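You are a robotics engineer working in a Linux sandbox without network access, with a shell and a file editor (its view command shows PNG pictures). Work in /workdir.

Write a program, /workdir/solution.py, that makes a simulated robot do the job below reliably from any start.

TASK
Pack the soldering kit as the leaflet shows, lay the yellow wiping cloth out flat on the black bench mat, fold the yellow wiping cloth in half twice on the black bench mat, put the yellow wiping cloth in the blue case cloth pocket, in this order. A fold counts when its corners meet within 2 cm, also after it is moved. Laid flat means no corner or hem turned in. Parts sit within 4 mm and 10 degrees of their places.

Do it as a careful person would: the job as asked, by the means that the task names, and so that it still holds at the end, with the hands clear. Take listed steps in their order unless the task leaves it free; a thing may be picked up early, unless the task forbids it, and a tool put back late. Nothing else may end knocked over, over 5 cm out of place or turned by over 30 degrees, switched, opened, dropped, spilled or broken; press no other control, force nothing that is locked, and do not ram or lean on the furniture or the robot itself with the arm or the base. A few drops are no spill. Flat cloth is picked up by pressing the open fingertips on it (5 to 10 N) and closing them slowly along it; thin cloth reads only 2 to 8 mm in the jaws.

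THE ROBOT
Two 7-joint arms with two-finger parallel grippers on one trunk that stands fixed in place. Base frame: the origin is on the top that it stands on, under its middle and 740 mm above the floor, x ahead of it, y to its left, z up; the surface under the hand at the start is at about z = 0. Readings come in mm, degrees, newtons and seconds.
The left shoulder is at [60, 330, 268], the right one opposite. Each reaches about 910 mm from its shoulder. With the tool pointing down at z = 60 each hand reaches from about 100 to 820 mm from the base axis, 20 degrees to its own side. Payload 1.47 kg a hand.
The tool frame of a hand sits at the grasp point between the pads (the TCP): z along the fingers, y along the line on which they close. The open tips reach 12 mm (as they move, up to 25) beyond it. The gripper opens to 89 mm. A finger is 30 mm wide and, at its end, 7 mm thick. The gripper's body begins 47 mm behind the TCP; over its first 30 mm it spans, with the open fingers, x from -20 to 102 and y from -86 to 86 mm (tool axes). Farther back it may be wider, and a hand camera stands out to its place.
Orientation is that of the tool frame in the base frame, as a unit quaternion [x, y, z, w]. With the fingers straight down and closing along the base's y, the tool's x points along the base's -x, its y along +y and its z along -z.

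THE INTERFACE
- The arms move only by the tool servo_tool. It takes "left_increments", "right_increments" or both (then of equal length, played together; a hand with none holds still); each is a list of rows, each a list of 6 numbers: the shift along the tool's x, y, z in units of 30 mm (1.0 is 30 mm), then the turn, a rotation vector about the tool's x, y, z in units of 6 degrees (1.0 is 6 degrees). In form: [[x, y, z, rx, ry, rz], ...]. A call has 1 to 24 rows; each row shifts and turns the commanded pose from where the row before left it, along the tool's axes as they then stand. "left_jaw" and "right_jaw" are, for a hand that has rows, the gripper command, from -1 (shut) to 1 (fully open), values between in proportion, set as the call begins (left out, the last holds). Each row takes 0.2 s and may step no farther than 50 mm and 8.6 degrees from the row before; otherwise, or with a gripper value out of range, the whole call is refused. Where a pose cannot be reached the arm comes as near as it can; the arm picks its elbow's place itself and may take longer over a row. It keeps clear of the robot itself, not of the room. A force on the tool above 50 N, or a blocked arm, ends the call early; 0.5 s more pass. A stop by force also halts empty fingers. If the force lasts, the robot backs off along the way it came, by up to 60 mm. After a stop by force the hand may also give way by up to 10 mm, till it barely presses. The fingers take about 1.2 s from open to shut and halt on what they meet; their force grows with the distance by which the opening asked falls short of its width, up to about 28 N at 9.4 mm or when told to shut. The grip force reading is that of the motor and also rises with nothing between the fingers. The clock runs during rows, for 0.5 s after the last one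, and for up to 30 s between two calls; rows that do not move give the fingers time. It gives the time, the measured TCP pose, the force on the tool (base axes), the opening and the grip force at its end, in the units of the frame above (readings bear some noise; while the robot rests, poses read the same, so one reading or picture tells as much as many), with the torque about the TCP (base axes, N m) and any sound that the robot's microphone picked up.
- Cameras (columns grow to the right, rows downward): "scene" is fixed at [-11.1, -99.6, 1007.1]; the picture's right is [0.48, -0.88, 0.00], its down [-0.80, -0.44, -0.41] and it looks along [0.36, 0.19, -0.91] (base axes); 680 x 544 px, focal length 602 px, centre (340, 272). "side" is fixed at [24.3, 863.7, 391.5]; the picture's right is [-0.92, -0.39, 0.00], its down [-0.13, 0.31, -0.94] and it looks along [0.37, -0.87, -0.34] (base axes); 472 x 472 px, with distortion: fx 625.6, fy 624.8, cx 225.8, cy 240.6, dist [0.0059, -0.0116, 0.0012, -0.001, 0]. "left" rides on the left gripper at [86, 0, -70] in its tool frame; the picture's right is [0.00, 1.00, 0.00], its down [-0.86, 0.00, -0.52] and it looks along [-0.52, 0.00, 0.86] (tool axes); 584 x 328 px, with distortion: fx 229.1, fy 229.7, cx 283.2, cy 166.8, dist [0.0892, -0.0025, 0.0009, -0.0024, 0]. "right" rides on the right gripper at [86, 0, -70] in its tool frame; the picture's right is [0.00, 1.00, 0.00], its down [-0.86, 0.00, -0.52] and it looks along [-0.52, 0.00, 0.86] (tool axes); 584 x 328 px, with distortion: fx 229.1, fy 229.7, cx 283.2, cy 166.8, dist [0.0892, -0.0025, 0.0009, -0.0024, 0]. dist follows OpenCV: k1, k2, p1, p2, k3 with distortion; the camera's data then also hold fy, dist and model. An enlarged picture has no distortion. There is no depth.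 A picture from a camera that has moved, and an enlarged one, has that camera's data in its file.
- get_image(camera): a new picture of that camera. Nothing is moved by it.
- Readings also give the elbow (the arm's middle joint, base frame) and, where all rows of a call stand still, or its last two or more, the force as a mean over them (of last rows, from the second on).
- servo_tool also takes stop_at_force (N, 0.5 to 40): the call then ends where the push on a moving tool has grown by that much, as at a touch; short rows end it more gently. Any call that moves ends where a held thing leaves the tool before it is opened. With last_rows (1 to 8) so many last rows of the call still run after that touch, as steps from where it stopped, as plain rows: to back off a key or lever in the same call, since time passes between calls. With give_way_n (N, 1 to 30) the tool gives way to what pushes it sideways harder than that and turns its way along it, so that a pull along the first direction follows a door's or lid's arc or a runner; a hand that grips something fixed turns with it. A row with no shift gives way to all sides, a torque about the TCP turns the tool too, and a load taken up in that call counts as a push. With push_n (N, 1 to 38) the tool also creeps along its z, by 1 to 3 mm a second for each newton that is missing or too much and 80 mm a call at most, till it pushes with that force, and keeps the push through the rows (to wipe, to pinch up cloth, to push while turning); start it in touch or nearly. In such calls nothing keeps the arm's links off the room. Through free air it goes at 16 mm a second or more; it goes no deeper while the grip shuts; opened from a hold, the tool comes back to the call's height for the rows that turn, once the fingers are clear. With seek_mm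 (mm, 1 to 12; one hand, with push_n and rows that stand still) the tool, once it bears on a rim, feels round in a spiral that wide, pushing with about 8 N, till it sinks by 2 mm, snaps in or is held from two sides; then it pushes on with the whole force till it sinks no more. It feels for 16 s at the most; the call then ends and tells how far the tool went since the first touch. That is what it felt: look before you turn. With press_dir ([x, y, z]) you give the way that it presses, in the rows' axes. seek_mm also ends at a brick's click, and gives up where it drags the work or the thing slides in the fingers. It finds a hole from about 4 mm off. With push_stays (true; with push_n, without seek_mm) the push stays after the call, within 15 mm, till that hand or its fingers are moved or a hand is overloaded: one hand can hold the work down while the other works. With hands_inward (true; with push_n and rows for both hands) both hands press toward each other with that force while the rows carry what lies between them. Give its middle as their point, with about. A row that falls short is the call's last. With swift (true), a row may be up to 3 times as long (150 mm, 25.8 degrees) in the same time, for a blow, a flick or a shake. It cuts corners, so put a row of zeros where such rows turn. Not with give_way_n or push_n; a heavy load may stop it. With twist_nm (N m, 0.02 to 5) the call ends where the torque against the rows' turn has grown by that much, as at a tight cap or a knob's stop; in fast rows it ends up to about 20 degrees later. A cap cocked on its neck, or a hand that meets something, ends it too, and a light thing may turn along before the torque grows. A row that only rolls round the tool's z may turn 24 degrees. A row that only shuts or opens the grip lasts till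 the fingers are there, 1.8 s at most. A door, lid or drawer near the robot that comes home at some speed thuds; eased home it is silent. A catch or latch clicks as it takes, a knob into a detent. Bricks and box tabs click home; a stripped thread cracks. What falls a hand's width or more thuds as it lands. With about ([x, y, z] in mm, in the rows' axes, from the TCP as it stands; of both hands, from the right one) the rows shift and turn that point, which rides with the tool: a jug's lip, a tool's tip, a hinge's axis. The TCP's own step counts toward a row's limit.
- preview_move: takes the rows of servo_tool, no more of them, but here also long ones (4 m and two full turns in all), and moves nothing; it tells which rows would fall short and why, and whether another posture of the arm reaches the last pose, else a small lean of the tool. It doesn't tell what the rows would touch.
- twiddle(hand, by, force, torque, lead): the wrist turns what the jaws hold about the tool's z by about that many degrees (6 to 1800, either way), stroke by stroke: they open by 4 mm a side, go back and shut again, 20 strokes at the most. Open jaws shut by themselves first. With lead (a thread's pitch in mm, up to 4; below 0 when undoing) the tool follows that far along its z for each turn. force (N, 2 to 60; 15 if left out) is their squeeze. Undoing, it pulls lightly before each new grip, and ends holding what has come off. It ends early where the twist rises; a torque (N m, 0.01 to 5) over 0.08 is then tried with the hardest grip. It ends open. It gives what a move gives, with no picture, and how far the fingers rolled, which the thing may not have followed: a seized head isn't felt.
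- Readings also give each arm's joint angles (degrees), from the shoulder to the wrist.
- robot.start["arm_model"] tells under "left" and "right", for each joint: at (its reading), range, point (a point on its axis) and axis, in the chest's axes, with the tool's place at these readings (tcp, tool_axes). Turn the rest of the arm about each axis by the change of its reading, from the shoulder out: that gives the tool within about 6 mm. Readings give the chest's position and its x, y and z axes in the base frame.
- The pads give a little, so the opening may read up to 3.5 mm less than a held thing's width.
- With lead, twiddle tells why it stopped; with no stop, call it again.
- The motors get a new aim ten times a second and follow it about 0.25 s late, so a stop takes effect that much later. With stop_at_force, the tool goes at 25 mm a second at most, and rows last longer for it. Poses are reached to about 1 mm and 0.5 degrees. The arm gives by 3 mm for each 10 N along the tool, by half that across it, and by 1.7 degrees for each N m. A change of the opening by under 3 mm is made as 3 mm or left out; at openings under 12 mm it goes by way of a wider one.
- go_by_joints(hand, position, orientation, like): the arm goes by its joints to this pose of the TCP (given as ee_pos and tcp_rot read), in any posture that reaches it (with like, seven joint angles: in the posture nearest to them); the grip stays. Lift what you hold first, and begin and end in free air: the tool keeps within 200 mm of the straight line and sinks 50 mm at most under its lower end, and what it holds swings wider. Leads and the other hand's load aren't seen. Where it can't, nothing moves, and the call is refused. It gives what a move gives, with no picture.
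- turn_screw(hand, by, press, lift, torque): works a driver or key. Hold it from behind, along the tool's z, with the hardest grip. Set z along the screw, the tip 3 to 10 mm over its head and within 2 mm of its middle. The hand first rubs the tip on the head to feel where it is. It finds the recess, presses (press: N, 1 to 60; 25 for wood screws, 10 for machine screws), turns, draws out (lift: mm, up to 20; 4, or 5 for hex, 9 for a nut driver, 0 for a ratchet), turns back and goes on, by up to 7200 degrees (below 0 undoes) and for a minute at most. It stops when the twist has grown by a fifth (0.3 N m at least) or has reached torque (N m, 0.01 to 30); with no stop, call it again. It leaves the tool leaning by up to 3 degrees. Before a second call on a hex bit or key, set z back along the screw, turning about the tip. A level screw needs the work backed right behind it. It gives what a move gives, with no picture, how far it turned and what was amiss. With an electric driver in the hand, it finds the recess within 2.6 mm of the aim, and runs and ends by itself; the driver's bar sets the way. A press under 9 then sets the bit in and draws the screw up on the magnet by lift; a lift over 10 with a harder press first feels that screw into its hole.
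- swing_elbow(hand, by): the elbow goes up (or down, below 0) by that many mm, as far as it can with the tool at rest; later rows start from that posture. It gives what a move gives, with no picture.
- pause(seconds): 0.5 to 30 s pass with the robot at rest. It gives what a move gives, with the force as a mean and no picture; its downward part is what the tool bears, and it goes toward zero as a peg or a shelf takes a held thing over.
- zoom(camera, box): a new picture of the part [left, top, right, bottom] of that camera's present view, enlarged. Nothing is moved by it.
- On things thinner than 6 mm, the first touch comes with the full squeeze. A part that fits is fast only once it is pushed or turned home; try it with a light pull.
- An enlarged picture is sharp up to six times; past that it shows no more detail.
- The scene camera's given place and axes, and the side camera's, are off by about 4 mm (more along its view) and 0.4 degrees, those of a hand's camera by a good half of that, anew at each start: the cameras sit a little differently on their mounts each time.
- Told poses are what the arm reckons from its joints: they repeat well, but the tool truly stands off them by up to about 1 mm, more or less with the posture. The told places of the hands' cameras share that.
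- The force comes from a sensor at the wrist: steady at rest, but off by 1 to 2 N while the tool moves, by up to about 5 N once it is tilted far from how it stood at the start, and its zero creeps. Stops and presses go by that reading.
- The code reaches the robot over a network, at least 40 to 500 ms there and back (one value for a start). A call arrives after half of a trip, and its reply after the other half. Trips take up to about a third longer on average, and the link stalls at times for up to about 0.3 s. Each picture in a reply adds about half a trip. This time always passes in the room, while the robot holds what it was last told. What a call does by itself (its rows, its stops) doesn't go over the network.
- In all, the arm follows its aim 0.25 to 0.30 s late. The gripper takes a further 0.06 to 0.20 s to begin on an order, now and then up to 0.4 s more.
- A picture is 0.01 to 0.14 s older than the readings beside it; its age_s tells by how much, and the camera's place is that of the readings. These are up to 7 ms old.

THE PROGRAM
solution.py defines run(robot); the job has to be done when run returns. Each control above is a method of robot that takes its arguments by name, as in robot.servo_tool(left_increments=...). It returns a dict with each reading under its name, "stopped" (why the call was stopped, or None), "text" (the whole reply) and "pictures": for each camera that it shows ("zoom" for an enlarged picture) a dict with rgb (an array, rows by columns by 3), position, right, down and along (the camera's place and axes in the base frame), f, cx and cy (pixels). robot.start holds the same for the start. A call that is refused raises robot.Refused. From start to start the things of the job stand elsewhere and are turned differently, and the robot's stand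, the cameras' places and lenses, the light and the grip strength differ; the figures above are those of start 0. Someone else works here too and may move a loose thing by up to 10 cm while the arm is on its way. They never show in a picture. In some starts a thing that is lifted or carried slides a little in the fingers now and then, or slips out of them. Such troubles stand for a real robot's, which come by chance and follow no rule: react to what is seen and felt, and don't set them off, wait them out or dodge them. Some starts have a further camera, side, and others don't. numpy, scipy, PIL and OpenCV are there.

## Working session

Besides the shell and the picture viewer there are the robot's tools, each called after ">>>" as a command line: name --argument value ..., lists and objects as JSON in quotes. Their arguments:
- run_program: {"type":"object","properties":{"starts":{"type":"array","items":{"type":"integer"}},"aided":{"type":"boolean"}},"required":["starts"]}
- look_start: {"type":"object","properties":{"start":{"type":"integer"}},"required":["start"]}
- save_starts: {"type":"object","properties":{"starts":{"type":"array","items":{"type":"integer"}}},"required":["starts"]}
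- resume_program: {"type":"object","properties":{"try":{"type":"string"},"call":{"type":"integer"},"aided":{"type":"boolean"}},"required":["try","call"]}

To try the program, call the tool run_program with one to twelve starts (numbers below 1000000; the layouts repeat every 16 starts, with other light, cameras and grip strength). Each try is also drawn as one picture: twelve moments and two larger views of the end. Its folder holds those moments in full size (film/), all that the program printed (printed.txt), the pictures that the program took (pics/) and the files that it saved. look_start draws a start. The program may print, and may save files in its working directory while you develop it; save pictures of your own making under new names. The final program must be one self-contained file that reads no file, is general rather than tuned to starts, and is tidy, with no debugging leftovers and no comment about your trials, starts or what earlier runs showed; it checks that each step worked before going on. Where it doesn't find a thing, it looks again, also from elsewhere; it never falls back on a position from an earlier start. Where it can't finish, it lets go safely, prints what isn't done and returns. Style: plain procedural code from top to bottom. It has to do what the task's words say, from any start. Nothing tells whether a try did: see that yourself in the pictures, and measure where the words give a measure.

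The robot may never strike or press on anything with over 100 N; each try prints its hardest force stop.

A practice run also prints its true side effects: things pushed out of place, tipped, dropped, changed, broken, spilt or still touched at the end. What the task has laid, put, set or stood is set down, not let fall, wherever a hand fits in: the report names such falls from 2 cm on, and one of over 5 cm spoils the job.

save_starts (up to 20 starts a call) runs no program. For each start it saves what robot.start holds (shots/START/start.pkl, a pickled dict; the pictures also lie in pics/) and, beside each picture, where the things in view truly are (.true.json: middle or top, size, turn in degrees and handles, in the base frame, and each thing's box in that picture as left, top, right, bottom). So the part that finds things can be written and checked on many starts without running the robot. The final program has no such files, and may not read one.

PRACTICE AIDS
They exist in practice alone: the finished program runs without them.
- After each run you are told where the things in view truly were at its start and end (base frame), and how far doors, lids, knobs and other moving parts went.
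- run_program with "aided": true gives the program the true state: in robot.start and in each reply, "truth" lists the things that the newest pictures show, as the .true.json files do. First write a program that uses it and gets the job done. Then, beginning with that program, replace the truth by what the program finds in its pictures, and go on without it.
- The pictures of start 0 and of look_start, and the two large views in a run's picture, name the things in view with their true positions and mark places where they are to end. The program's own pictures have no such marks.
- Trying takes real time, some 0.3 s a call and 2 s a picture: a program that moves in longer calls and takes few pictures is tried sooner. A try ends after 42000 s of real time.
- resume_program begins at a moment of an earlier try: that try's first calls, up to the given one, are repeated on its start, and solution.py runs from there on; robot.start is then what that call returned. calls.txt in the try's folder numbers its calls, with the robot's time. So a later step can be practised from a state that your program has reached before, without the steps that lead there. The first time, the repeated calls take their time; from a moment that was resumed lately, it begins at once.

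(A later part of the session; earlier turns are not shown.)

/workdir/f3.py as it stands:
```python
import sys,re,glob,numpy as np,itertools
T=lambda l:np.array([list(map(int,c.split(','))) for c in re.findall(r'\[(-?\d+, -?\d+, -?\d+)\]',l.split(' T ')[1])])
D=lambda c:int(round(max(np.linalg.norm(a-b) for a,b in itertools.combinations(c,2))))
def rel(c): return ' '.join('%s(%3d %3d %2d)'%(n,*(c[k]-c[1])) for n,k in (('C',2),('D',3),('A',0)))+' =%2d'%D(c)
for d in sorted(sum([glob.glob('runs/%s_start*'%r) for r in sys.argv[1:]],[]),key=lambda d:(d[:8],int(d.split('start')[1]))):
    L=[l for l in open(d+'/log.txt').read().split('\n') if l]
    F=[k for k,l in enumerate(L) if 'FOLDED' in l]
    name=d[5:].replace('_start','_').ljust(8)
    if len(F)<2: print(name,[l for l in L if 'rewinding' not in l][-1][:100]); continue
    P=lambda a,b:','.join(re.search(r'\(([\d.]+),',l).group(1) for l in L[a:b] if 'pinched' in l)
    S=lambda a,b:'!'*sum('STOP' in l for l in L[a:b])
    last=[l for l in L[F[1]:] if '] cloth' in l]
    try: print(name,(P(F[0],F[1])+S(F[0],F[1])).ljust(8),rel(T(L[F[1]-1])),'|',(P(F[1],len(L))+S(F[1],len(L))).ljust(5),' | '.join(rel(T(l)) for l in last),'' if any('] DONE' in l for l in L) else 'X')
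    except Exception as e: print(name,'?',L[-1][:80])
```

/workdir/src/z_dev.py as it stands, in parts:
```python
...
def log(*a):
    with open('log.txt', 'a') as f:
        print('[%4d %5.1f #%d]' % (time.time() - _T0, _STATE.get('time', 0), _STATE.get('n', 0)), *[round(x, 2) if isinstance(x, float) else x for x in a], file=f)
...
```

>>> run_program --starts '[3266,3280,3297,3315,3332,3349,3366,3383,3400,3417,3434,3452]' --aided true

```text
start 3266: the program ran to its end; ended at 870 s after 492 calls; force stops 0; side effects: none; picture: runs/055_start3266/film.png
truly, at the start (base frame, mm): orange gas can middle [353.0, -46.0, 55.0], turned 63.0 degrees; heat gel bottle middle [300.0, 157.0, 40.0], turned 151.0 degrees; red fitting brush middle [269.0, 68.0, 13.0], turned -103.0 degrees; blue fitting brush middle [240.0, -13.0, 13.0], turned -92.0 degrees; small flux tin middle [386.0, 68.0, 18.0], turned -91.0 degrees; green solder reel middle [393.0, 159.0, 23.0], turned 167.0 degrees; red tape spool middle [424.0, -3.0, 14.0], turned -36.0 degrees; brown abrasive block middle [174.0, -62.0, 15.0], turned -7.0 degrees; small olive box middle [197.0, 145.0, 16.0], turned -27.0 degrees; yellow wiping cloth middle [309.0, -221.0, 6.0], its own corners [[175.0, -148.0, 3.0], [168.0, -327.0, 1.0], [441.0, -354.0, 1.0], [446.0, -119.0, 4.0]], 64% lying open; black bench mat top [322.0, 0.0, 2.0], turned 90.0 degrees; blue case cloth pocket top [431.0, 330.0, 4.0], turned 90.0 degrees; soldering kit leaflet middle [595.0, -10.0, 133.0], turned -90.0 degrees; yellow pipe tail middle [363.0, -386.0, 49.0], turned 90.0 degrees; blue soldering case middle [345.0, 330.0, 19.0], turned -90.0 degrees; blue pipe tail middle [311.0, -386.0, 49.0], turned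 90.0 degrees
truly, at the end (base frame, mm): orange gas can middle [315.0, 403.0, 57.0], turned 63.0 degrees; heat gel bottle middle [314.0, 343.0, 42.0], turned 151.0 degrees; red fitting brush middle [316.0, 293.0, 64.0], turned 178.0 degrees; blue fitting brush middle [316.0, 248.0, 64.0], turned 178.0 degrees; small flux tin middle [252.0, 400.0, 20.0], turned -92.0 degrees; green solder reel middle [252.0, 326.0, 25.0], turned 168.0 degrees; red tape spool middle [254.0, 256.0, 16.0], turned -38.0 degrees; brown abrasive block middle [197.0, 378.0, 17.0], turned -90.0 degrees; small olive box middle [197.0, 275.0, 18.0], turned 91.0 degrees; yellow wiping cloth middle [379.0, 112.0, 9.0], its own corners [[308.0, 195.0, 3.0], [322.0, 199.0, 3.0], [321.0, 194.0, 11.0], [310.0, 168.0, 3.0]], 27% lying open; black bench mat top [322.0, 0.0, 2.0], turned 90.0 degrees; blue case cloth pocket top [432.0, 330.0, 4.0], turned 90.0 degrees; manifold leaflet middle [509.0, -670.0, 133.0], turned -90.0 degrees; new cartridge middle [205.0, 665.0, 30.0], turned 90.0 degrees; push-fit stop end middle [194.0, -553.0, 15.0], turned 90.0 degrees; blue pipe tail middle [311.0, -386.0, 49.0], turned 90.0 degrees
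Not done: the cloth is not in the pocket

start 3280: the program ran to its end; ended at 720 s after 465 calls; force stops 1, the hardest at 50 N; side effects: none; picture: runs/055_start3280/film.png
truly, at the start (base frame, mm): orange gas can middle [416.0, -84.0, 55.0], turned -84.0 degrees; heat gel bottle middle [418.0, 152.0, 40.0], turned -45.0 degrees; red fitting brush middle [262.0, 80.0, 13.0], turned -93.0 degrees; blue fitting brush middle [235.0, 25.0, 13.0], turned -85.0 degrees; small flux tin middle [388.0, 42.0, 18.0], turned 101.0 degrees; green solder reel middle [335.0, 143.0, 23.0], turned 116.0 degrees; red tape spool middle [408.0, -26.0, 14.0], turned -177.0 degrees; brown abrasive block middle [288.0, -53.0, 15.0], turned -81.0 degrees; small olive box middle [221.0, 145.0, 16.0], turned 37.0 degrees; yellow wiping cloth middle [309.0, -221.0, 6.0], its own corners [[175.0, -148.0, 3.0], [168.0, -327.0, 1.0], [441.0, -354.0, 1.0], [446.0, -119.0, 4.0]], 64% lying open; black bench mat top [322.0, 0.0, 2.0], turned 90.0 degrees; blue case cloth pocket top [431.0, 330.0, 4.0], turned 90.0 degrees; soldering kit leaflet middle [595.0, -10.0, 133.0], turned -90.0 degrees; yellow pipe tail middle [363.0, -386.0, 49.0], turned 90.0 degrees; blue pipe tail middle [311.0, -386.0, 49.0], turned 90.0 degrees; blue soldering case middle [345.0, 330.0, 19.0], turned -90.0 degrees
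truly, at the end (base frame, mm): orange gas can middle [315.0, 404.0, 57.0], turned -84.0 degrees; heat gel bottle middle [314.0, 343.0, 42.0], turned -46.0 degrees; red fitting brush middle [315.0, 293.0, 64.0], turned 177.0 degrees; blue fitting brush middle [316.0, 249.0, 64.0], turned 179.0 degrees; small flux tin middle [254.0, 400.0, 20.0], turned 104.0 degrees; green solder reel middle [252.0, 326.0, 25.0], turned 116.0 degrees; red tape spool middle [254.0, 257.0, 16.0], turned -149.0 degrees; brown abrasive block middle [197.0, 377.0, 17.0], turned -90.0 degrees; small olive box middle [196.0, 276.0, 18.0], turned 89.0 degrees; yellow wiping cloth middle [421.0, 321.0, 12.0], its own corners [[359.0, 398.0, 6.0], [368.0, 406.0, 5.0], [370.0, 406.0, 19.0], [366.0, 397.0, 5.0]], 25% lying open; black bench mat top [322.0, 0.0, 2.0], turned 90.0 degrees; blue case cloth pocket top [431.0, 330.0, 4.0], turned 90.0 degrees; manifold leaflet middle [509.0, -670.0, 133.0], turned -90.0 degrees; new cartridge middle [205.0, 665.0, 30.0], turned 90.0 degrees; blue pipe tail middle [311.0, -386.0, 49.0], turned 90.0 degrees; push-fit stop end middle [194.0, -553.0, 15.0], turned 90.0 degrees

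start 3297: the program ran to its end; ended at 851 s after 454 calls; force stops 0; side effects: none; picture: runs/055_start3297/film.png
truly, at the start (base frame, mm): orange gas can middle [440.0, -15.0, 55.0], turned 139.0 degrees; heat gel bottle middle [247.0, -41.0, 40.0], turned -171.0 degrees; red fitting brush middle [275.0, 75.0, 13.0], turned -90.0 degrees; blue fitting brush middle [287.0, 25.0, 13.0], turned -93.0 degrees; small flux tin middle [424.0, 114.0, 18.0], turned -41.0 degrees; green solder reel middle [228.0, 134.0, 23.0], turned 167.0 degrees; red tape spool middle [327.0, 138.0, 14.0], turned 10.0 degrees; brown abrasive block middle [147.0, 41.0, 15.0], turned 78.0 degrees; small olive box middle [148.0, 140.0, 16.0], turned -98.0 degrees; yellow wiping cloth middle [303.0, -232.0, 9.0], its own corners [[169.0, -156.0, 3.0], [162.0, -336.0, 1.0], [434.0, -363.0, 1.0], [440.0, -128.0, 3.0]], 64% lying open; black bench mat top [323.0, 0.0, 2.0], turned 90.0 degrees; blue case cloth pocket top [431.0, 330.0, 4.0], turned 90.0 degrees; soldering kit leaflet middle [595.0, -10.0, 133.0], turned -90.0 degrees; blue soldering case middle [345.0, 330.0, 19.0], turned -90.0 degrees; yellow pipe tail middle [363.0, -386.0, 49.0], turned 90.0 degrees; blue pipe tail middle [311.0, -386.0, 49.0], turned 90.0 degrees
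truly, at the end (base frame, mm): orange gas can middle [315.0, 404.0, 57.0], turned 138.0 degrees; heat gel bottle middle [316.0, 342.0, 42.0], turned -172.0 degrees; red fitting brush middle [315.0, 292.0, 64.0], turned 173.0 degrees; blue fitting brush middle [314.0, 247.0, 64.0], turned 175.0 degrees; small flux tin middle [252.0, 400.0, 20.0], turned -42.0 degrees; green solder reel middle [252.0, 327.0, 25.0], turned 167.0 degrees; red tape spool middle [253.0, 257.0, 16.0], turned 27.0 degrees; brown abrasive block middle [196.0, 379.0, 17.0], turned 90.0 degrees; small olive box middle [196.0, 274.0, 18.0], turned -92.0 degrees; yellow wiping cloth middle [423.0, 298.0, 16.0], its own corners [[366.0, 390.0, 11.0], [383.0, 396.0, 23.0], [366.0, 389.0, 16.0], [332.0, 278.0, 55.0]], 30% lying open; black bench mat top [323.0, 0.0, 2.0], turned 90.0 degrees; blue case cloth pocket top [431.0, 330.0, 4.0], turned 90.0 degrees; manifold leaflet middle [509.0, -670.0, 133.0], turned -90.0 degrees; new cartridge middle [205.0, 665.0, 30.0], turned 90.0 degrees; push-fit stop end middle [194.0, -553.0, 15.0], turned 90.0 degrees; blue pipe tail middle [311.0, -386.0, 49.0], turned 90.0 degrees
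Not done: the cloth is not in the pocket

start 3315: the program ran to its end; ended at 819 s after 523 calls; force stops 0; side effects: none; picture: runs/055_start3315/film.png
truly, at the start (base frame, mm): orange gas can middle [390.0, 126.0, 55.0], turned 40.0 degrees; heat gel bottle middle [376.0, 191.0, 40.0], turned 178.0 degrees; red fitting brush middle [274.0, 161.0, 13.0], turned -105.0 degrees; blue fitting brush middle [270.0, 102.0, 13.0], turned -94.0 degrees; small flux tin middle [361.0, 23.0, 18.0], turned -59.0 degrees; green solder reel middle [417.0, 265.0, 23.0], turned 90.0 degrees; red tape spool middle [172.0, 187.0, 14.0], turned -177.0 degrees; brown abrasive block middle [213.0, 31.0, 15.0], turned -50.0 degrees; small olive box middle [217.0, 251.0, 16.0], turned -154.0 degrees; yellow wiping cloth middle [257.0, -123.0, 10.0], its own corners [[124.0, -45.0, 1.0], [117.0, -227.0, 1.0], [390.0, -250.0, 1.0], [392.0, -16.0, 3.0]], 64% lying open; black bench mat top [322.0, 100.0, 2.0], turned 90.0 degrees; blue case cloth pocket top [431.0, 430.0, 4.0], turned 90.0 degrees; soldering kit leaflet middle [595.0, 90.0, 133.0], turned -90.0 degrees; blue soldering case middle [345.0, 430.0, 19.0], turned -90.0 degrees; yellow pipe tail middle [363.0, -286.0, 49.0], turned 90.0 degrees; blue pipe tail middle [311.0, -286.0, 49.0], turned 90.0 degrees
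truly, at the end (base frame, mm): orange gas can middle [314.0, 503.0, 57.0], turned 40.0 degrees; heat gel bottle middle [315.0, 442.0, 42.0], turned 178.0 degrees; red fitting brush middle [314.0, 392.0, 64.0], turned 179.0 degrees; blue fitting brush middle [315.0, 347.0, 64.0], turned 179.0 degrees; small flux tin middle [251.0, 499.0, 20.0], turned -55.0 degrees; green solder reel middle [253.0, 426.0, 25.0], turned 91.0 degrees; red tape spool middle [252.0, 357.0, 16.0], turned -115.0 degrees; brown abrasive block middle [195.0, 478.0, 17.0], turned -90.0 degrees; small olive box middle [196.0, 375.0, 18.0], turned -90.0 degrees; yellow wiping cloth middle [424.0, 417.0, 10.0], its own corners [[376.0, 494.0, 6.0], [384.0, 497.0, 10.0], [358.0, 492.0, 28.0], [360.0, 483.0, 23.0]], 28% lying open; black bench mat top [322.0, 100.0, 2.0], turned 90.0 degrees; blue case cloth pocket top [431.0, 430.0, 4.0], turned 90.0 degrees; manifold leaflet middle [509.0, -570.0, 133.0], turned -90.0 degrees; yellow valve handle middle [188.0, -610.0, 10.0], turned -99.0 degrees; blue soldering case middle [345.0, 430.0, 19.0], turned -90.0 degrees; push-fit stop end middle [194.0, -453.0, 15.0], turned 90.0 degrees

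start 3332: the program ran to its end; ended at 865 s after 483 calls; force stops 0; side effects: none; picture: runs/055_start3332/film.png
truly, at the start (base frame, mm): orange gas can middle [437.0, 115.0, 55.0], turned 47.0 degrees; heat gel bottle middle [234.0, 137.0, 40.0], turned 13.0 degrees; red fitting brush middle [278.0, 68.0, 13.0], turned -98.0 degrees; blue fitting brush middle [273.0, 4.0, 13.0], turned -80.0 degrees; small flux tin middle [424.0, -73.0, 18.0], turned 137.0 degrees; green solder reel middle [349.0, 143.0, 23.0], turned -91.0 degrees; red tape spool middle [253.0, -90.0, 14.0], turned -122.0 degrees; brown abrasive block middle [158.0, 26.0, 15.0], turned -56.0 degrees; small olive box middle [383.0, 38.0, 16.0], turned 100.0 degrees; yellow wiping cloth middle [309.0, -221.0, 6.0], its own corners [[175.0, -148.0, 3.0], [168.0, -327.0, 1.0], [441.0, -354.0, 1.0], [446.0, -119.0, 4.0]], 64% lying open; black bench mat top [322.0, 0.0, 2.0], turned 90.0 degrees; blue case cloth pocket top [431.0, 330.0, 4.0], turned 90.0 degrees; soldering kit leaflet middle [595.0, -10.0, 133.0], turned -90.0 degrees; yellow pipe tail middle [363.0, -386.0, 49.0], turned 90.0 degrees; blue soldering case middle [345.0, 330.0, 19.0], turned -90.0 degrees; blue pipe tail middle [311.0, -386.0, 49.0], turned 90.0 degrees
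truly, at the end (base frame, mm): orange gas can middle [315.0, 403.0, 57.0], turned 48.0 degrees; heat gel bottle middle [315.0, 343.0, 42.0], turned 12.0 degrees; red fitting brush middle [315.0, 293.0, 64.0], turned 179.0 degrees; blue fitting brush middle [314.0, 248.0, 64.0], turned -179.0 degrees; small flux tin middle [253.0, 400.0, 20.0], turned 136.0 degrees; green solder reel middle [253.0, 326.0, 25.0], turned -91.0 degrees; red tape spool middle [253.0, 258.0, 16.0], turned -108.0 degrees; brown abrasive block middle [196.0, 379.0, 17.0], turned -90.0 degrees; small olive box middle [196.0, 275.0, 18.0], turned 90.0 degrees; yellow wiping cloth middle [426.0, 317.0, 10.0], its own corners [[365.0, 395.0, 10.0], [365.0, 406.0, 10.0], [363.0, 394.0, 22.0], [381.0, 397.0, 5.0]], 25% lying open; black bench mat top [322.0, 0.0, 2.0], turned 90.0 degrees; blue case cloth pocket top [431.0, 330.0, 4.0], turned 90.0 degrees; manifold leaflet middle [509.0, -670.0, 133.0], turned -90.0 degrees; new cartridge middle [205.0, 665.0, 30.0], turned 90.0 degrees; pressure reducer leaflet middle [468.0, 805.0, 133.0], turned -90.0 degrees; blue pipe tail middle [311.0, -386.0, 49.0], turned 90.0 degrees

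start 3349: the program ran to its end; ended at 830 s after 432 calls; force stops 0; side effects: none; picture: runs/055_start3349/film.png
truly, at the start (base frame, mm): orange gas can middle [145.0, -132.0, 54.0], turned -35.0 degrees; heat gel bottle middle [379.0, -120.0, 40.0], turned -20.0 degrees; red fitting brush middle [277.0, -82.0, 13.0], turned -87.0 degrees; blue fitting brush middle [264.0, -140.0, 13.0], turned -88.0 degrees; small flux tin middle [361.0, -231.0, 18.0], turned -56.0 degrees; green solder reel middle [396.0, -11.0, 23.0], turned 60.0 degrees; red tape spool middle [308.0, -7.0, 14.0], turned 142.0 degrees; brown abrasive block middle [266.0, -235.0, 15.0], turned 95.0 degrees; small olive box middle [193.0, 25.0, 16.0], turned -14.0 degrees; yellow wiping cloth middle [297.0, -385.0, 9.0], its own corners [[164.0, -305.0, 3.0], [154.0, -486.0, 1.0], [426.0, -516.0, 1.0], [434.0, -282.0, 3.0]], 64% lying open; black bench mat top [323.0, -150.0, 2.0], turned 90.0 degrees; blue case cloth pocket top [431.0, 180.0, 4.0], turned 90.0 degrees; soldering kit leaflet middle [595.0, -160.0, 133.0], turned -90.0 degrees; yellow pipe tail middle [363.0, -536.0, 49.0], turned 90.0 degrees; blue pipe tail middle [311.0, -536.0, 49.0], turned 90.0 degrees; red pipe tail middle [259.0, -536.0, 49.0], turned 90.0 degrees
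truly, at the end (base frame, mm): orange gas can middle [314.0, 255.0, 57.0], turned -35.0 degrees; heat gel bottle middle [316.0, 193.0, 42.0], turned -20.0 degrees; red fitting brush middle [315.0, 142.0, 64.0], turned 179.0 degrees; blue fitting brush middle [315.0, 98.0, 64.0], turned -173.0 degrees; small flux tin middle [253.0, 250.0, 20.0], turned -58.0 degrees; green solder reel middle [254.0, 177.0, 25.0], turned 59.0 degrees; red tape spool middle [254.0, 107.0, 16.0], turned 144.0 degrees; brown abrasive block middle [197.0, 229.0, 17.0], turned 90.0 degrees; small olive box middle [196.0, 124.0, 18.0], turned -90.0 degrees; yellow wiping cloth middle [430.0, 168.0, 9.0], its own corners [[369.0, 252.0, 5.0], [365.0, 252.0, 9.0], [374.0, 251.0, 10.0], [382.0, 243.0, 5.0]], 26% lying open; black bench mat top [323.0, -150.0, 2.0], turned 90.0 degrees; blue case cloth pocket top [431.0, 180.0, 4.0], turned 90.0 degrees; pressure reducer leaflet middle [468.0, 655.0, 133.0], turned -90.0 degrees; blue pipe tail middle [311.0, -536.0, 49.0], turned 90.0 degrees; yellow pipe tail middle [363.0, -536.0, 49.0], turned 90.0 degrees; red pipe tail middle [259.0, -536.0, 49.0], turned 90.0 degrees

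start 3366: the program ran to its end; ended at 738 s after 482 calls; force stops 0; side effects: none; picture: runs/055_start3366/film.png
truly, at the start (base frame, mm): orange gas can middle [426.0, -42.0, 55.0], turned -14.0 degrees; heat gel bottle middle [400.0, 42.0, 40.0], turned 58.0 degrees; red fitting brush middle [299.0, 78.0, 13.0], turned -91.0 degrees; blue fitting brush middle [295.0, 28.0, 13.0], turned -90.0 degrees; small flux tin middle [338.0, -61.0, 18.0], turned -90.0 degrees; green solder reel middle [388.0, 146.0, 23.0], turned -134.0 degrees; red tape spool middle [233.0, -70.0, 14.0], turned 8.0 degrees; brown abrasive block middle [169.0, -12.0, 15.0], turned 106.0 degrees; small olive box middle [293.0, 140.0, 16.0], turned -148.0 degrees; yellow wiping cloth middle [309.0, -221.0, 6.0], its own corners [[175.0, -148.0, 3.0], [168.0, -327.0, 1.0], [441.0, -354.0, 1.0], [446.0, -119.0, 4.0]], 64% lying open; black bench mat top [322.0, 0.0, 2.0], turned 90.0 degrees; blue case cloth pocket top [431.0, 330.0, 4.0], turned 90.0 degrees; soldering kit leaflet middle [595.0, -10.0, 133.0], turned -90.0 degrees; blue soldering case middle [345.0, 330.0, 19.0], turned -90.0 degrees; yellow pipe tail middle [363.0, -386.0, 49.0], turned 90.0 degrees; blue pipe tail middle [311.0, -386.0, 49.0], turned 90.0 degrees
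truly, at the end (base frame, mm): orange gas can middle [316.0, 405.0, 57.0], turned -12.0 degrees; heat gel bottle middle [315.0, 344.0, 42.0], turned 58.0 degrees; red fitting brush middle [314.0, 291.0, 64.0], turned -180.0 degrees; blue fitting brush middle [315.0, 248.0, 64.0], turned -179.0 degrees; small flux tin middle [252.0, 401.0, 20.0], turned -90.0 degrees; green solder reel middle [253.0, 327.0, 25.0], turned -134.0 degrees; red tape spool middle [252.0, 257.0, 16.0], turned 9.0 degrees; brown abrasive block middle [197.0, 378.0, 17.0], turned 89.0 degrees; small olive box middle [196.0, 275.0, 18.0], turned -90.0 degrees; yellow wiping cloth middle [424.0, 320.0, 10.0], its own corners [[366.0, 401.0, 5.0], [364.0, 408.0, 5.0], [367.0, 403.0, 16.0], [370.0, 397.0, 5.0]], 26% lying open; black bench mat top [322.0, 0.0, 2.0], turned 90.0 degrees; blue case cloth pocket top [431.0, 330.0, 4.0], turned 90.0 degrees; manifold leaflet middle [509.0, -670.0, 133.0], turned -90.0 degrees; push-fit stop end middle [194.0, -553.0, 15.0], turned 90.0 degrees; blue pipe tail middle [311.0, -386.0, 49.0], turned 90.0 degrees; yellow pipe tail middle [363.0, -386.0, 49.0], turned 90.0 degrees

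start 3383: the program ran to its end; ended at 733 s after 453 calls; force stops 0; side effects: none; picture: runs/055_start3383/film.png
truly, at the start (base frame, mm): orange gas can middle [412.0, 37.0, 55.0], turned 143.0 degrees; heat gel bottle middle [316.0, 139.0, 40.0], turned -6.0 degrees; red fitting brush middle [275.0, 75.0, 13.0], turned -90.0 degrees; blue fitting brush middle [299.0, 27.0, 13.0], turned -87.0 degrees; small flux tin middle [343.0, -44.0, 18.0], turned 78.0 degrees; green solder reel middle [194.0, 127.0, 23.0], turned 86.0 degrees; red tape spool middle [417.0, 113.0, 14.0], turned -161.0 degrees; brown abrasive block middle [213.0, -64.0, 15.0], turned -103.0 degrees; small olive box middle [252.0, 148.0, 16.0], turned -88.0 degrees; yellow wiping cloth middle [321.0, -236.0, 10.0], its own corners [[188.0, -158.0, 3.0], [180.0, -338.0, 1.0], [453.0, -365.0, 1.0], [459.0, -132.0, 3.0]], 64% lying open; black bench mat top [322.0, 0.0, 2.0], turned 90.0 degrees; blue case cloth pocket top [431.0, 330.0, 4.0], turned 90.0 degrees; soldering kit leaflet middle [595.0, -10.0, 133.0], turned -90.0 degrees; blue soldering case middle [345.0, 330.0, 19.0], turned -90.0 degrees; yellow pipe tail middle [363.0, -386.0, 49.0], turned 90.0 degrees; blue pipe tail middle [311.0, -386.0, 49.0], turned 90.0 degrees
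truly, at the end (base frame, mm): orange gas can middle [315.0, 406.0, 57.0], turned 140.0 degrees; heat gel bottle middle [315.0, 344.0, 42.0], turned -7.0 degrees; red fitting brush middle [314.0, 292.0, 64.0], turned -179.0 degrees; blue fitting brush middle [314.0, 248.0, 64.0], turned -173.0 degrees; small flux tin middle [253.0, 400.0, 20.0], turned 82.0 degrees; green solder reel middle [253.0, 326.0, 25.0], turned 85.0 degrees; red tape spool middle [252.0, 257.0, 16.0], turned -148.0 degrees; brown abrasive block middle [195.0, 378.0, 17.0], turned -90.0 degrees; small olive box middle [195.0, 276.0, 18.0], turned -90.0 degrees; yellow wiping cloth middle [424.0, 316.0, 9.0], its own corners [[361.0, 397.0, 7.0], [367.0, 400.0, 7.0], [366.0, 393.0, 23.0], [371.0, 397.0, 5.0]], 26% lying open; black bench mat top [322.0, 0.0, 2.0], turned 90.0 degrees; blue case cloth pocket top [431.0, 330.0, 4.0], turned 90.0 degrees; manifold leaflet middle [509.0, -670.0, 133.0], turned -90.0 degrees; blue pipe tail middle [311.0, -386.0, 49.0], turned 90.0 degrees; yellow pipe tail middle [363.0, -386.0, 49.0], turned 90.0 degrees; push-fit stop end middle [182.0, -606.0, 15.0], turned 90.0 degrees

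start 3400: the program ran to its end; ended at 685 s after 476 calls; force stops 1, the hardest at 50 N; side effects: none; picture: runs/055_start3400/film.png
truly, at the start (base frame, mm): orange gas can middle [393.0, 208.0, 55.0], turned 156.0 degrees; heat gel bottle middle [258.0, 232.0, 40.0], turned -124.0 degrees; red fitting brush middle [275.0, 175.0, 13.0], turned -90.0 degrees; blue fitting brush middle [279.0, 135.0, 13.0], turned -90.0 degrees; small flux tin middle [440.0, 26.0, 18.0], turned -74.0 degrees; green solder reel middle [411.0, 129.0, 23.0], turned -109.0 degrees; red tape spool middle [297.0, 6.0, 14.0], turned -52.0 degrees; brown abrasive block middle [185.0, 56.0, 15.0], turned 13.0 degrees; small olive box middle [153.0, 169.0, 16.0], turned -138.0 degrees; yellow wiping cloth middle [261.0, -132.0, 9.0], its own corners [[128.0, -57.0, 1.0], [123.0, -240.0, 1.0], [396.0, -259.0, 1.0], [395.0, -24.0, 3.0]], 63% lying open; black bench mat top [323.0, 100.0, 2.0], turned 90.0 degrees; blue case cloth pocket top [431.0, 430.0, 4.0], turned 90.0 degrees; soldering kit leaflet middle [595.0, 90.0, 133.0], turned -90.0 degrees; blue soldering case middle [345.0, 430.0, 19.0], turned -90.0 degrees; yellow pipe tail middle [363.0, -286.0, 49.0], turned 90.0 degrees; blue pipe tail middle [311.0, -286.0, 49.0], turned 90.0 degrees
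truly, at the end (base frame, mm): orange gas can middle [315.0, 504.0, 57.0], turned 156.0 degrees; heat gel bottle middle [315.0, 443.0, 42.0], turned -123.0 degrees; red fitting brush middle [315.0, 392.0, 64.0], turned 177.0 degrees; blue fitting brush middle [315.0, 348.0, 64.0], turned -159.0 degrees; small flux tin middle [253.0, 499.0, 20.0], turned -75.0 degrees; green solder reel middle [252.0, 426.0, 25.0], turned -108.0 degrees; red tape spool middle [253.0, 357.0, 16.0], turned -51.0 degrees; brown abrasive block middle [196.0, 477.0, 17.0], turned 89.0 degrees; small olive box middle [196.0, 374.0, 18.0], turned 90.0 degrees; yellow wiping cloth middle [420.0, 414.0, 9.0], its own corners [[362.0, 496.0, 7.0], [364.0, 504.0, 5.0], [365.0, 494.0, 18.0], [370.0, 495.0, 5.0]], 26% lying open; black bench mat top [323.0, 100.0, 2.0], turned 90.0 degrees; blue case cloth pocket top [431.0, 430.0, 4.0], turned 90.0 degrees; manifold leaflet middle [509.0, -570.0, 133.0], turned -90.0 degrees; yellow valve handle middle [188.0, -610.0, 10.0], turned -99.0 degrees; blue soldering case middle [345.0, 430.0, 19.0], turned -90.0 degrees; white pipe liner middle [311.0, -334.0, 17.0], turned 90.0 degrees

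start 3417: the program ran to its end; ended at 692 s after 466 calls; force stops 0; side effects: none; picture: runs/055_start3417/film.png
truly, at the start (base frame, mm): orange gas can middle [422.0, 76.0, 55.0], turned -108.0 degrees; heat gel bottle middle [442.0, 143.0, 40.0], turned -30.0 degrees; red fitting brush middle [272.0, 73.0, 13.0], turned -88.0 degrees; blue fitting brush middle [283.0, 17.0, 13.0], turned -102.0 degrees; small flux tin middle [434.0, -56.0, 18.0], turned -84.0 degrees; green solder reel middle [345.0, 158.0, 23.0], turned -143.0 degrees; red tape spool middle [342.0, -101.0, 14.0], turned 2.0 degrees; brown abrasive block middle [157.0, -32.0, 15.0], turned 14.0 degrees; small olive box middle [204.0, 136.0, 16.0], turned -97.0 degrees; yellow wiping cloth middle [309.0, -221.0, 6.0], its own corners [[175.0, -148.0, 3.0], [168.0, -327.0, 1.0], [441.0, -354.0, 1.0], [446.0, -119.0, 4.0]], 64% lying open; black bench mat top [322.0, 0.0, 2.0], turned 90.0 degrees; blue case cloth pocket top [431.0, 330.0, 4.0], turned 90.0 degrees; yellow pipe tail middle [363.0, -386.0, 49.0], turned 90.0 degrees; blue pipe tail middle [311.0, -386.0, 49.0], turned 90.0 degrees; soldering kit leaflet middle [595.0, -10.0, 133.0], turned -90.0 degrees; blue soldering case middle [345.0, 330.0, 19.0], turned -90.0 degrees
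truly, at the end (base frame, mm): orange gas can middle [315.0, 405.0, 57.0], turned -110.0 degrees; heat gel bottle middle [315.0, 343.0, 42.0], turned -31.0 degrees; red fitting brush middle [314.0, 293.0, 64.0], turned -178.0 degrees; blue fitting brush middle [315.0, 247.0, 64.0], turned -174.0 degrees; small flux tin middle [253.0, 400.0, 20.0], turned -84.0 degrees; green solder reel middle [252.0, 326.0, 25.0], turned -141.0 degrees; red tape spool middle [253.0, 257.0, 16.0], turned 2.0 degrees; brown abrasive block middle [197.0, 378.0, 17.0], turned 90.0 degrees; small olive box middle [196.0, 276.0, 18.0], turned -90.0 degrees; yellow wiping cloth middle [427.0, 317.0, 9.0], its own corners [[371.0, 398.0, 5.0], [362.0, 402.0, 15.0], [361.0, 398.0, 15.0], [377.0, 393.0, 5.0]], 27% lying open; black bench mat top [322.0, 0.0, 2.0], turned 90.0 degrees; blue case cloth pocket top [431.0, 330.0, 4.0], turned 90.0 degrees; manifold leaflet middle [509.0, -670.0, 133.0], turned -90.0 degrees; blue pipe tail middle [311.0, -386.0, 49.0], turned 90.0 degrees; yellow pipe tail middle [363.0, -386.0, 49.0], turned 90.0 degrees; pressure reducer leaflet middle [468.0, 805.0, 133.0], turned -90.0 degrees

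start 3434: the program ran to its end; ended at 741 s after 453 calls; force stops 1, the hardest at 50 N; side effects: none; picture: runs/055_start3434/film.png
truly, at the start (base frame, mm): orange gas can middle [400.0, 23.0, 55.0], turned 100.0 degrees; heat gel bottle middle [413.0, 119.0, 40.0], turned 48.0 degrees; red fitting brush middle [272.0, 64.0, 13.0], turned -105.0 degrees; blue fitting brush middle [273.0, -33.0, 13.0], turned -107.0 degrees; small flux tin middle [423.0, -59.0, 18.0], turned -27.0 degrees; green solder reel middle [290.0, 145.0, 23.0], turned 38.0 degrees; red tape spool middle [149.0, 45.0, 14.0], turned -128.0 degrees; brown abrasive block middle [146.0, -36.0, 15.0], turned 162.0 degrees; small olive box middle [182.0, 160.0, 16.0], turned 69.0 degrees; yellow wiping cloth middle [309.0, -221.0, 6.0], its own corners [[175.0, -148.0, 3.0], [167.0, -327.0, 1.0], [441.0, -354.0, 1.0], [446.0, -120.0, 4.0]], 64% lying open; black bench mat top [322.0, 0.0, 2.0], turned 90.0 degrees; blue case cloth pocket top [431.0, 330.0, 4.0], turned 90.0 degrees; soldering kit leaflet middle [595.0, -10.0, 133.0], turned -90.0 degrees; yellow pipe tail middle [363.0, -386.0, 49.0], turned 90.0 degrees; blue soldering case middle [345.0, 330.0, 19.0], turned -90.0 degrees; blue pipe tail middle [311.0, -386.0, 49.0], turned 90.0 degrees
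truly, at the end (base frame, mm): orange gas can middle [316.0, 405.0, 57.0], turned 101.0 degrees; heat gel bottle middle [315.0, 343.0, 42.0], turned 48.0 degrees; red fitting brush middle [314.0, 291.0, 64.0], turned -180.0 degrees; blue fitting brush middle [315.0, 247.0, 64.0], turned 179.0 degrees; small flux tin middle [253.0, 400.0, 20.0], turned -28.0 degrees; green solder reel middle [252.0, 326.0, 25.0], turned 38.0 degrees; red tape spool middle [254.0, 256.0, 16.0], turned -131.0 degrees; brown abrasive block middle [196.0, 377.0, 17.0], turned 90.0 degrees; small olive box middle [196.0, 276.0, 18.0], turned 90.0 degrees; yellow wiping cloth middle [426.0, 319.0, 11.0], its own corners [[359.0, 391.0, 34.0], [380.0, 396.0, 35.0], [458.0, 353.0, 15.0], [383.0, 399.0, 30.0]], 25% lying open; black bench mat top [322.0, 0.0, 2.0], turned 90.0 degrees; blue case cloth pocket top [431.0, 330.0, 4.0], turned 90.0 degrees; manifold leaflet middle [509.0, -670.0, 133.0], turned -90.0 degrees; new cartridge middle [205.0, 665.0, 30.0], turned 90.0 degrees; blue pipe tail middle [311.0, -386.0, 49.0], turned 90.0 degrees; yellow pipe tail middle [363.0, -386.0, 49.0], turned 90.0 degrees

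start 3452: the program ran to its end; ended at 709 s after 446 calls; force stops 0; side effects: none; picture: runs/055_start3452/film.png
truly, at the start (base frame, mm): orange gas can middle [455.0, -57.0, 55.0], turned 147.0 degrees; heat gel bottle middle [426.0, 22.0, 40.0], turned 18.0 degrees; red fitting brush middle [281.0, 63.0, 13.0], turned -71.0 degrees; blue fitting brush middle [280.0, 0.0, 13.0], turned -90.0 degrees; small flux tin middle [353.0, -80.0, 18.0], turned 10.0 degrees; green solder reel middle [382.0, 130.0, 23.0], turned -97.0 degrees; red tape spool middle [153.0, -70.0, 14.0], turned 13.0 degrees; brown abrasive block middle [244.0, -71.0, 15.0], turned 41.0 degrees; small olive box middle [214.0, 135.0, 16.0], turned -163.0 degrees; yellow wiping cloth middle [309.0, -221.0, 6.0], its own corners [[175.0, -148.0, 3.0], [168.0, -327.0, 1.0], [441.0, -354.0, 1.0], [446.0, -119.0, 4.0]], 64% lying open; black bench mat top [322.0, 0.0, 2.0], turned 90.0 degrees; blue case cloth pocket top [431.0, 330.0, 4.0], turned 90.0 degrees; blue soldering case middle [345.0, 330.0, 19.0], turned -90.0 degrees; soldering kit leaflet middle [595.0, -10.0, 133.0], turned -90.0 degrees; yellow pipe tail middle [363.0, -386.0, 49.0], turned 90.0 degrees; blue pipe tail middle [311.0, -386.0, 49.0], turned 90.0 degrees
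truly, at the end (base frame, mm): orange gas can middle [315.0, 404.0, 57.0], turned 147.0 degrees; heat gel bottle middle [315.0, 344.0, 42.0], turned 17.0 degrees; red fitting brush middle [314.0, 293.0, 64.0], turned 179.0 degrees; blue fitting brush middle [315.0, 248.0, 64.0], turned 175.0 degrees; small flux tin middle [253.0, 400.0, 20.0], turned 10.0 degrees; green solder reel middle [252.0, 326.0, 25.0], turned -97.0 degrees; red tape spool middle [254.0, 258.0, 16.0], turned 31.0 degrees; brown abrasive block middle [195.0, 378.0, 17.0], turned 90.0 degrees; small olive box middle [196.0, 276.0, 18.0], turned -91.0 degrees; yellow wiping cloth middle [434.0, 327.0, 9.0], its own corners [[357.0, 398.0, 9.0], [387.0, 409.0, 5.0], [363.0, 397.0, 14.0], [365.0, 402.0, 5.0]], 27% lying open; black bench mat top [322.0, 0.0, 2.0], turned 90.0 degrees; blue case cloth pocket top [431.0, 330.0, 4.0], turned 90.0 degrees; manifold leaflet middle [509.0, -670.0, 133.0], turned -90.0 degrees; push-fit stop end middle [194.0, -553.0, 15.0], turned 90.0 degrees; blue pipe tail middle [311.0, -386.0, 49.0], turned 90.0 degrees; yellow pipe tail middle [363.0, -386.0, 49.0], turned 90.0 degrees
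```

```bash
cd /workdir; cat > tr.py <<'P'
# TRIAL lines: A-D and B-C for each way of laying down
import sys,re,glob,numpy as np
for d in sorted(glob.glob('runs/%s_start*'%sys.argv[1])):
    out=[]
    for l in open(d+'/log.txt'):
        if 'TRIAL' in l:
            name=l.split('TRIAL ')[1].split(' T ')[0].strip()
            if ' T ' not in l: out.append(name+' ?'); continue
            c=np.array(eval(l.split(' T ')[1].rsplit(' ',1)[0]))
            f=lambda v:'%d,%d,%d'%tuple(v)
            out.append('%s %s|%s'%(name[:9] if name.startswith('final') else name[:3],f(c[0]-c[3]),f(c[1]-c[2])))
    print(d[-4:],'  '.join(out))
P
python3 tr.py 055; python3 f3.py 055; grep -c swung runs/055*/log.txt | tr '\n' ' '
```

```text
3266 han -36,3,5|-2,10,-5  bas -12,0,4|-3,3,2  dy0 -7,7,3|-4,9,3  bru -2,7,5|-5,12,3  ste -4,2,5|-7,6,2  low -3,6,5|-4,9,2  sla -9,1,3|-2,3,1  tow 0,2,-1|-5,5,0  mid 1,5,5|-2,8,2  final ste 0,4,5|-3,8,2
3280 han -21,3,-1|-2,9,-4  bas -11,-2,2|-3,3,2  dy0 -10,4,2|-3,9,2  bru -5,5,4|-3,11,3  ste -4,2,6|-6,9,3  low -4,3,6|-6,8,3  sla -7,4,4|-4,3,3  tow 0,3,-2|-3,4,-1  mid -2,4,5|-4,7,3  final mid -1,7,5|-5,10,4
3297 han -4,-4,1|-19,-3,23  bas -7,-5,1|15,-5,-9  dy0 -4,-4,1|16,-3,-9  bru -3,-5,1|18,-3,-8  ste -4,-6,1|15,-5,-8  low -3,-5,1|14,-7,-9  sla -13,-10,1|13,-15,-9  tow -3,-6,-1|-29,-9,0  mid -3,-6,1|8,-6,-10  final mid -5,-4,1|14,-5,-8
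3315 han -10,19,26|-1,16,25  bas 14,12,19|21,6,-7  dy0 24,13,-7|20,8,-3  bru 23,9,-4|19,12,-9  ste 22,4,-1|10,4,-11  low 24,8,-2|17,9,-9  sla 18,3,-3|14,4,-7  tow -33,20,0|-26,13,0  mid 21,5,-2|24,6,-8  final sla 17,3,-4|17,1,-7
3332 han -21,1,-2|-5,9,-3  bas -7,1,6|-2,4,1  dy0 -5,3,6|-4,9,2  bru -4,4,6|-2,9,2  ste -5,3,6|-5,8,3  low -6,3,5|-5,7,3  sla -11,1,3|-4,5,2  tow -1,5,-1|-1,6,-1  mid -4,4,5|-2,7,2  final mid -5,5,5|-4,7,3
3349 han -17,6,0|-10,10,-7  bas -5,3,3|-13,6,0  dy0 -4,7,3|-13,9,2  bru -6,4,3|-8,9,2  ste -8,2,3|-11,5,1  low -5,5,3|-9,8,3  sla -9,4,3|-8,7,3  tow -2,7,-1|-14,6,0  mid -4,8,5|-3,11,2  final sla -8,6,6|-5,8,3
3366 han -18,4,-1|-5,11,-3  bas -7,1,5|-3,4,1  dy0 -5,4,4|-3,10,2  bru -5,5,4|-3,10,2  ste -5,4,2|-7,9,-1  low -5,4,2|-5,8,0  sla -8,4,2|-3,6,1  tow 1,1,-3|0,5,-2  mid -6,2,2|-3,5,0  final mid -5,4,1|-6,7,0
3383 han -17,3,0|-5,11,-3  bas -4,2,4|-4,7,3  dy0 -3,4,4|-4,9,4  bru -5,3,3|-5,11,4  ste -6,1,4|-7,7,3  low -6,1,3|-7,8,4  sla -9,2,3|-7,7,4  tow 0,5,-2|0,5,-1  mid -5,4,4|-6,8,5  final bas -5,3,4|-5,7,5
3400 han -25,-2,-2|-3,11,-3  bas -7,0,5|-3,5,1  dy0 -5,4,4|-3,12,2  bru -5,5,4|-3,13,2  ste -5,2,5|-6,9,3  low -5,3,5|-5,10,3  sla -10,2,3|-5,8,2  tow 0,5,-2|-1,7,-1  mid -5,4,5|-4,9,3  final bas -6,1,5|-5,6,4
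3417 han -17,3,0|-1,11,-3  bas -4,1,7|-2,5,2  dy0 -4,3,6|-3,9,2  bru -4,4,6|-5,10,3  ste -6,2,6|-6,7,3  low -4,4,5|-6,9,3  sla -10,3,6|-5,6,3  tow -1,4,-2|0,5,-1  mid -5,4,4|-3,7,4  final bas -6,3,4|-5,7,4
3434 han -12,-2,-2|-5,7,26  bas -7,-6,2|18,0,-8  dy0 -6,0,2|18,-2,-8  bru -10,-6,3|23,3,-6  ste -10,-8,2|15,-1,-11  low -9,-5,3|15,-1,-11  sla -16,-7,3|17,0,-11  tow 2,-9,-2|-31,-6,1  mid -9,-8,3|16,-5,-12  final ste -11,-9,3|15,-6,-11
3452 han -13,-2,-2|-2,-1,25  bas -7,-7,3|18,-7,-10  dy0 -6,-4,2|20,-4,-8  bru -8,-7,2|22,-4,-8  ste -10,-10,2|21,-9,-8  low -8,-8,1|21,-7,-8  sla -16,-11,2|21,-11,-8  tow -3,-1,-1|-26,-5,0  mid -8,-8,1|21,-7,-6  final dy0 -7,-4,2|20,-5,-6
055_3266 4.8      C( -1  -5  8) D(-12 -31  0) A(-14  -4  0) =33 |       C( -1  -5  8) D(-12 -31  0) A(-14  -4  0) =33 X
055_3280 4.4      C(  4  -3  5) D( -2 -11 -2) A( -8  -9  0) =14 | 6.7!  C(  4  -2 11) D(  2  -7 -8) A( -3  -3 -5) =20 | C(  2   0 14) D( -2  -9  0) A( -9  -8  1) =19 
055_3297 5.5      C(-14 -12  3) D(-18  -7 -6) A(-23 -12 -5) =26 | 3.5   C(-17  -7 -7) D(-51 -118 32) A(-17  -6 -12) =132 X
055_3315 4.5      C(-21  -4 -8) D(-22   1 -13) A( -6   4 -13) =26 | 4.5   C(-26  -5 18) D(-24 -14 13) A( -8  -3 -4) =32 
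055_3332 9.6,3.2  C( -3 -14  2) D( 10  -7 -2) A(  2  -9  0) =15 | 7.5   C( -2 -12 12) D( 16  -9 -5) A(  0 -11  0) =25 
055_3349 3.2      C(  9   3  2) D( 17  -1 -2) A(  7   4 -1) =17 | 6.0   C(  9  -1  1) D( 17  -9 -4) A(  4   0 -4) =20 
055_3366 9.6,4.3  C(  6  -5  0) D( 13  -4 -6) A(  8  -1 -5) =15 | 4.1   C(  3  -5 11) D(  6 -11  0) A(  2  -7  0) =13 
055_3383 5.6      C(  8  -6  3) D(  8  -1 -6) A(  2   1 -4) =12 | 5.2   C( -1  -7 16) D(  4  -3 -2) A( -6  -3  0) =19 
055_3400 5.5      C(  7  -6  4) D(  8  -1 -4) A(  0  -2 -2) =10 | 9.2   C(  1 -10 13) D(  6  -9  0) A( -2  -8  2) =16 
055_3417 4.8      C(  3  -6  5) D(  9  -2 -3) A(  2  -1 -1) =11 | 3.6   C( -1  -4  0) D( 15  -9 -10) A(  9  -4 -10) =20 
055_3434 6.4      C( 74 -46  4) D( -7   6 -7) A(-18  -3 -5) =102 | 5.3!  C( 79 -51 -3) D( -3   6  1) A(-21  -6 -2) =110 | C( 78 -43 -20) D(  3   3 -5) A(-21  -5 -1) =108 
055_3452 4.9      C(-23 -11 -5) D(-20  -3 -9) A(-28  -9 -7) =30 | 7.2   C(-24 -12  9) D(-22  -7  0) A(-30 -11  4) =32 
runs/055_start3266/log.txt:0 runs/055_start3280/log.txt:0 runs/055_start3297/log.txt:0 runs/055_start3315/log.txt:0 runs/055_start3332/log.txt:0 runs/055_start3349/log.txt:0 runs/055_start3366/log.txt:0 runs/055_start3383/log.txt:0 runs/055_start3400/log.txt:0 runs/055_start3417/log.txt:0 runs/055_start3434/log.txt:0 runs/055_start3452/log.txt:0 
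```

```bash
cd /workdir; K=along2,reach2,along4 ./cl5.sh 055 3266 3280 3297 3315 3332 3349 3366 3383 3400 3417 3434 3452
```

```text
3266 {'along2': 80, 'reach2': 37, 'along4': 46} 
   A(-9 168 10) B(-16 -168 12) C(-13 -176 10) D(-8 164 5) FOLDED g0 r37 o4.8 last[ 74.2 131.5] s20 
   A(-14 195 3) B(0 199 3) C(-1 194 11) D(-12 168 3) FOLDED TOO NEAR the case 
   A(-14 195 3) B(0 199 3) C(-1 194 11) D(-12 168 3) NOT DONE the cloth is not in the pocket
3280 {'along2': 86, 'reach2': 40, 'along4': 52} 
   A(-12 165 9) B(-20 -171 11) C(-15 -181 7) D(-10 159 4) FOLDED g0 r40 o4.4 last[ 76.4 125.7] s20 
   A(-16 161 5) B(-8 170 5) C(-4 167 10) D(-10 159 3) FOLDED stop:FORCE 
   A(-8 160 6) B(-5 163 11) C(-1 161 22) D(-3 156 3) o6.7 s10 
   A(37 396 6) B(46 404 5) C(48 404 19) D(44 395 5) STOWED
3297 {'along2': 86, 'reach2': 37, 'along4': 52} 
   A(-13 158 4) B(-6 -179 8) C(-20 -175 13) D(-9 162 3) FOLDED g0 r37 o5.5 last[ 75.9 121.7] s20 
   A(-14 157 4) B(9 169 9) C(-5 157 12) D(-9 162 3) FOLDED o3.5 s10 
   A(45 390 11) B(62 396 23) C(45 389 16) D(11 278 55) NOT DONE the cloth is not in the pocket
3315 {'along2': 80, 'reach2': 40, 'along4': 46} 
   A(0 174 5) B(1 -164 6) C(-16 -165 13) D(-16 171 9) FOLDED g0 r40 o4.5 last[ 63.9 129.8] s20 
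   A(-1 174 5) B(5 170 18) C(-16 166 10) D(-17 171 5) FOLDED o4.5 s10 
   A(56 395 6) B(64 398 10) C(38 393 28) D(40 384 23) STOWED
3332 {'along2': 80, 'reach2': 37, 'along4': 46} 
   A(-16 166 8) B(-14 -172 11) C(-11 -179 9) D(-11 161 3) FOLDED g0 r37 o9.6 s0 
   A(-17 163 8) B(-7 -175 10) C(-6 -178 9) D(-11 161 3) g6 r38 o3.2 last[ 65.8 118.4] s20 
   A(-19 159 5) B(-21 168 5) C(-24 154 7) D(-11 161 3) FOLDED o7.5 s10 
   A(42 394 10) B(42 405 10) C(40 393 22) D(58 396 5) STOWED
3349 {'along2': 86, 'reach2': 40, 'along4': 52} 
   A(-15 171 9) B(-12 -166 11) C(-7 -175 6) D(-6 165 3) FOLDED g0 r40 o3.2 last[ 73.2 124.3] s20 
   A(-16 170 4) B(-23 166 5) C(-14 169 7) D(-6 165 3) FOLDED o6.0 s10 
   A(45 403 5) B(41 403 9) C(50 402 10) D(58 394 5) STOWED
3366 {'along2': 86, 'reach2': 37, 'along4': 52} 
   A(-15 164 4) B(-14 -172 5) C(-9 -179 5) D(-11 160 3) FOLDED g0 r37 o9.6 s0 
   A(-15 164 4) B(-4 -173 3) C(0 -177 3) D(-11 160 3) g6 r38 o4.3 last[ 70.6 117.2] s20 
   A(-16 163 4) B(-24 164 9) C(-18 159 9) D(-11 160 3) FOLDED o4.1 s10 
   A(45 402 5) B(43 409 5) C(46 404 16) D(49 398 5) STOWED
3383 {'along2': 80, 'reach2': 40, 'along4': 46} 
   A(-16 166 7) B(-17 -170 10) C(-11 -177 5) D(-11 163 3) FOLDED g0 r40 o5.6 last[ 67.7 125.5] s20 
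   A(-17 165 5) B(-19 164 9) C(-11 158 12) D(-11 163 3) FOLDED o5.2 s10 
   A(37 397 7) B(43 400 7) C(42 393 23) D(47 397 5) STOWED
3400 {'along2': 80, 'reach2': 37, 'along4': 46} 
   A(-16 167 8) B(-15 -169 12) C(-11 -175 9) D(-10 166 3) FOLDED g0 r37 o5.5 last[ 66.7 128.5] s20 
   A(-18 165 5) B(-18 167 7) C(-11 161 11) D(-10 166 3) FOLDED o9.2 s10 
   A(39 397 7) B(41 405 5) C(42 395 18) D(47 396 5) STOWED
3417 {'along2': 86, 'reach2': 40, 'along4': 52} 
   A(-15 166 7) B(-15 -170 14) C(-11 -177 9) D(-9 163 3) FOLDED g0 r40 o4.8 last[ 73.6 126.3] s20 
   A(-16 164 5) B(-18 165 6) C(-15 159 11) D(-9 163 3) FOLDED o3.6 s10 
   A(48 397 5) B(39 401 15) C(38 397 15) D(54 392 5) STOWED
3434 {'along2': 86, 'reach2': 37, 'along4': 52} 
   A(-16 160 6) B(0 -174 5) C(-15 -167 16) D(-5 169 3) FOLDED g0 r37 o6.4 last[ 71.4 121.7] s20 
   A(-16 160 7) B(2 163 12) C(76 117 16) D(-5 169 5) FOLDED stop:FORCE 
   A(-17 152 15) B(4 158 17) C(83 107 14) D(1 164 18) o5.3 s10 
   A(36 392 34) B(57 397 35) C(135 354 15) D(60 400 30) STOWED
3452 {'along2': 80, 'reach2': 40, 'along4': 46} 
   A(-6 168 5) B(-2 -170 7) C(-22 -165 12) D(1 173 3) FOLDED g0 r40 o4.9 last[ 73.3 123.8] s20 
   A(-7 167 5) B(21 176 12) C(-2 165 7) D(1 173 3) FOLDED o7.2 s10 
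   A(36 399 9) B(66 410 5) C(42 398 14) D(44 403 5) STOWED
```

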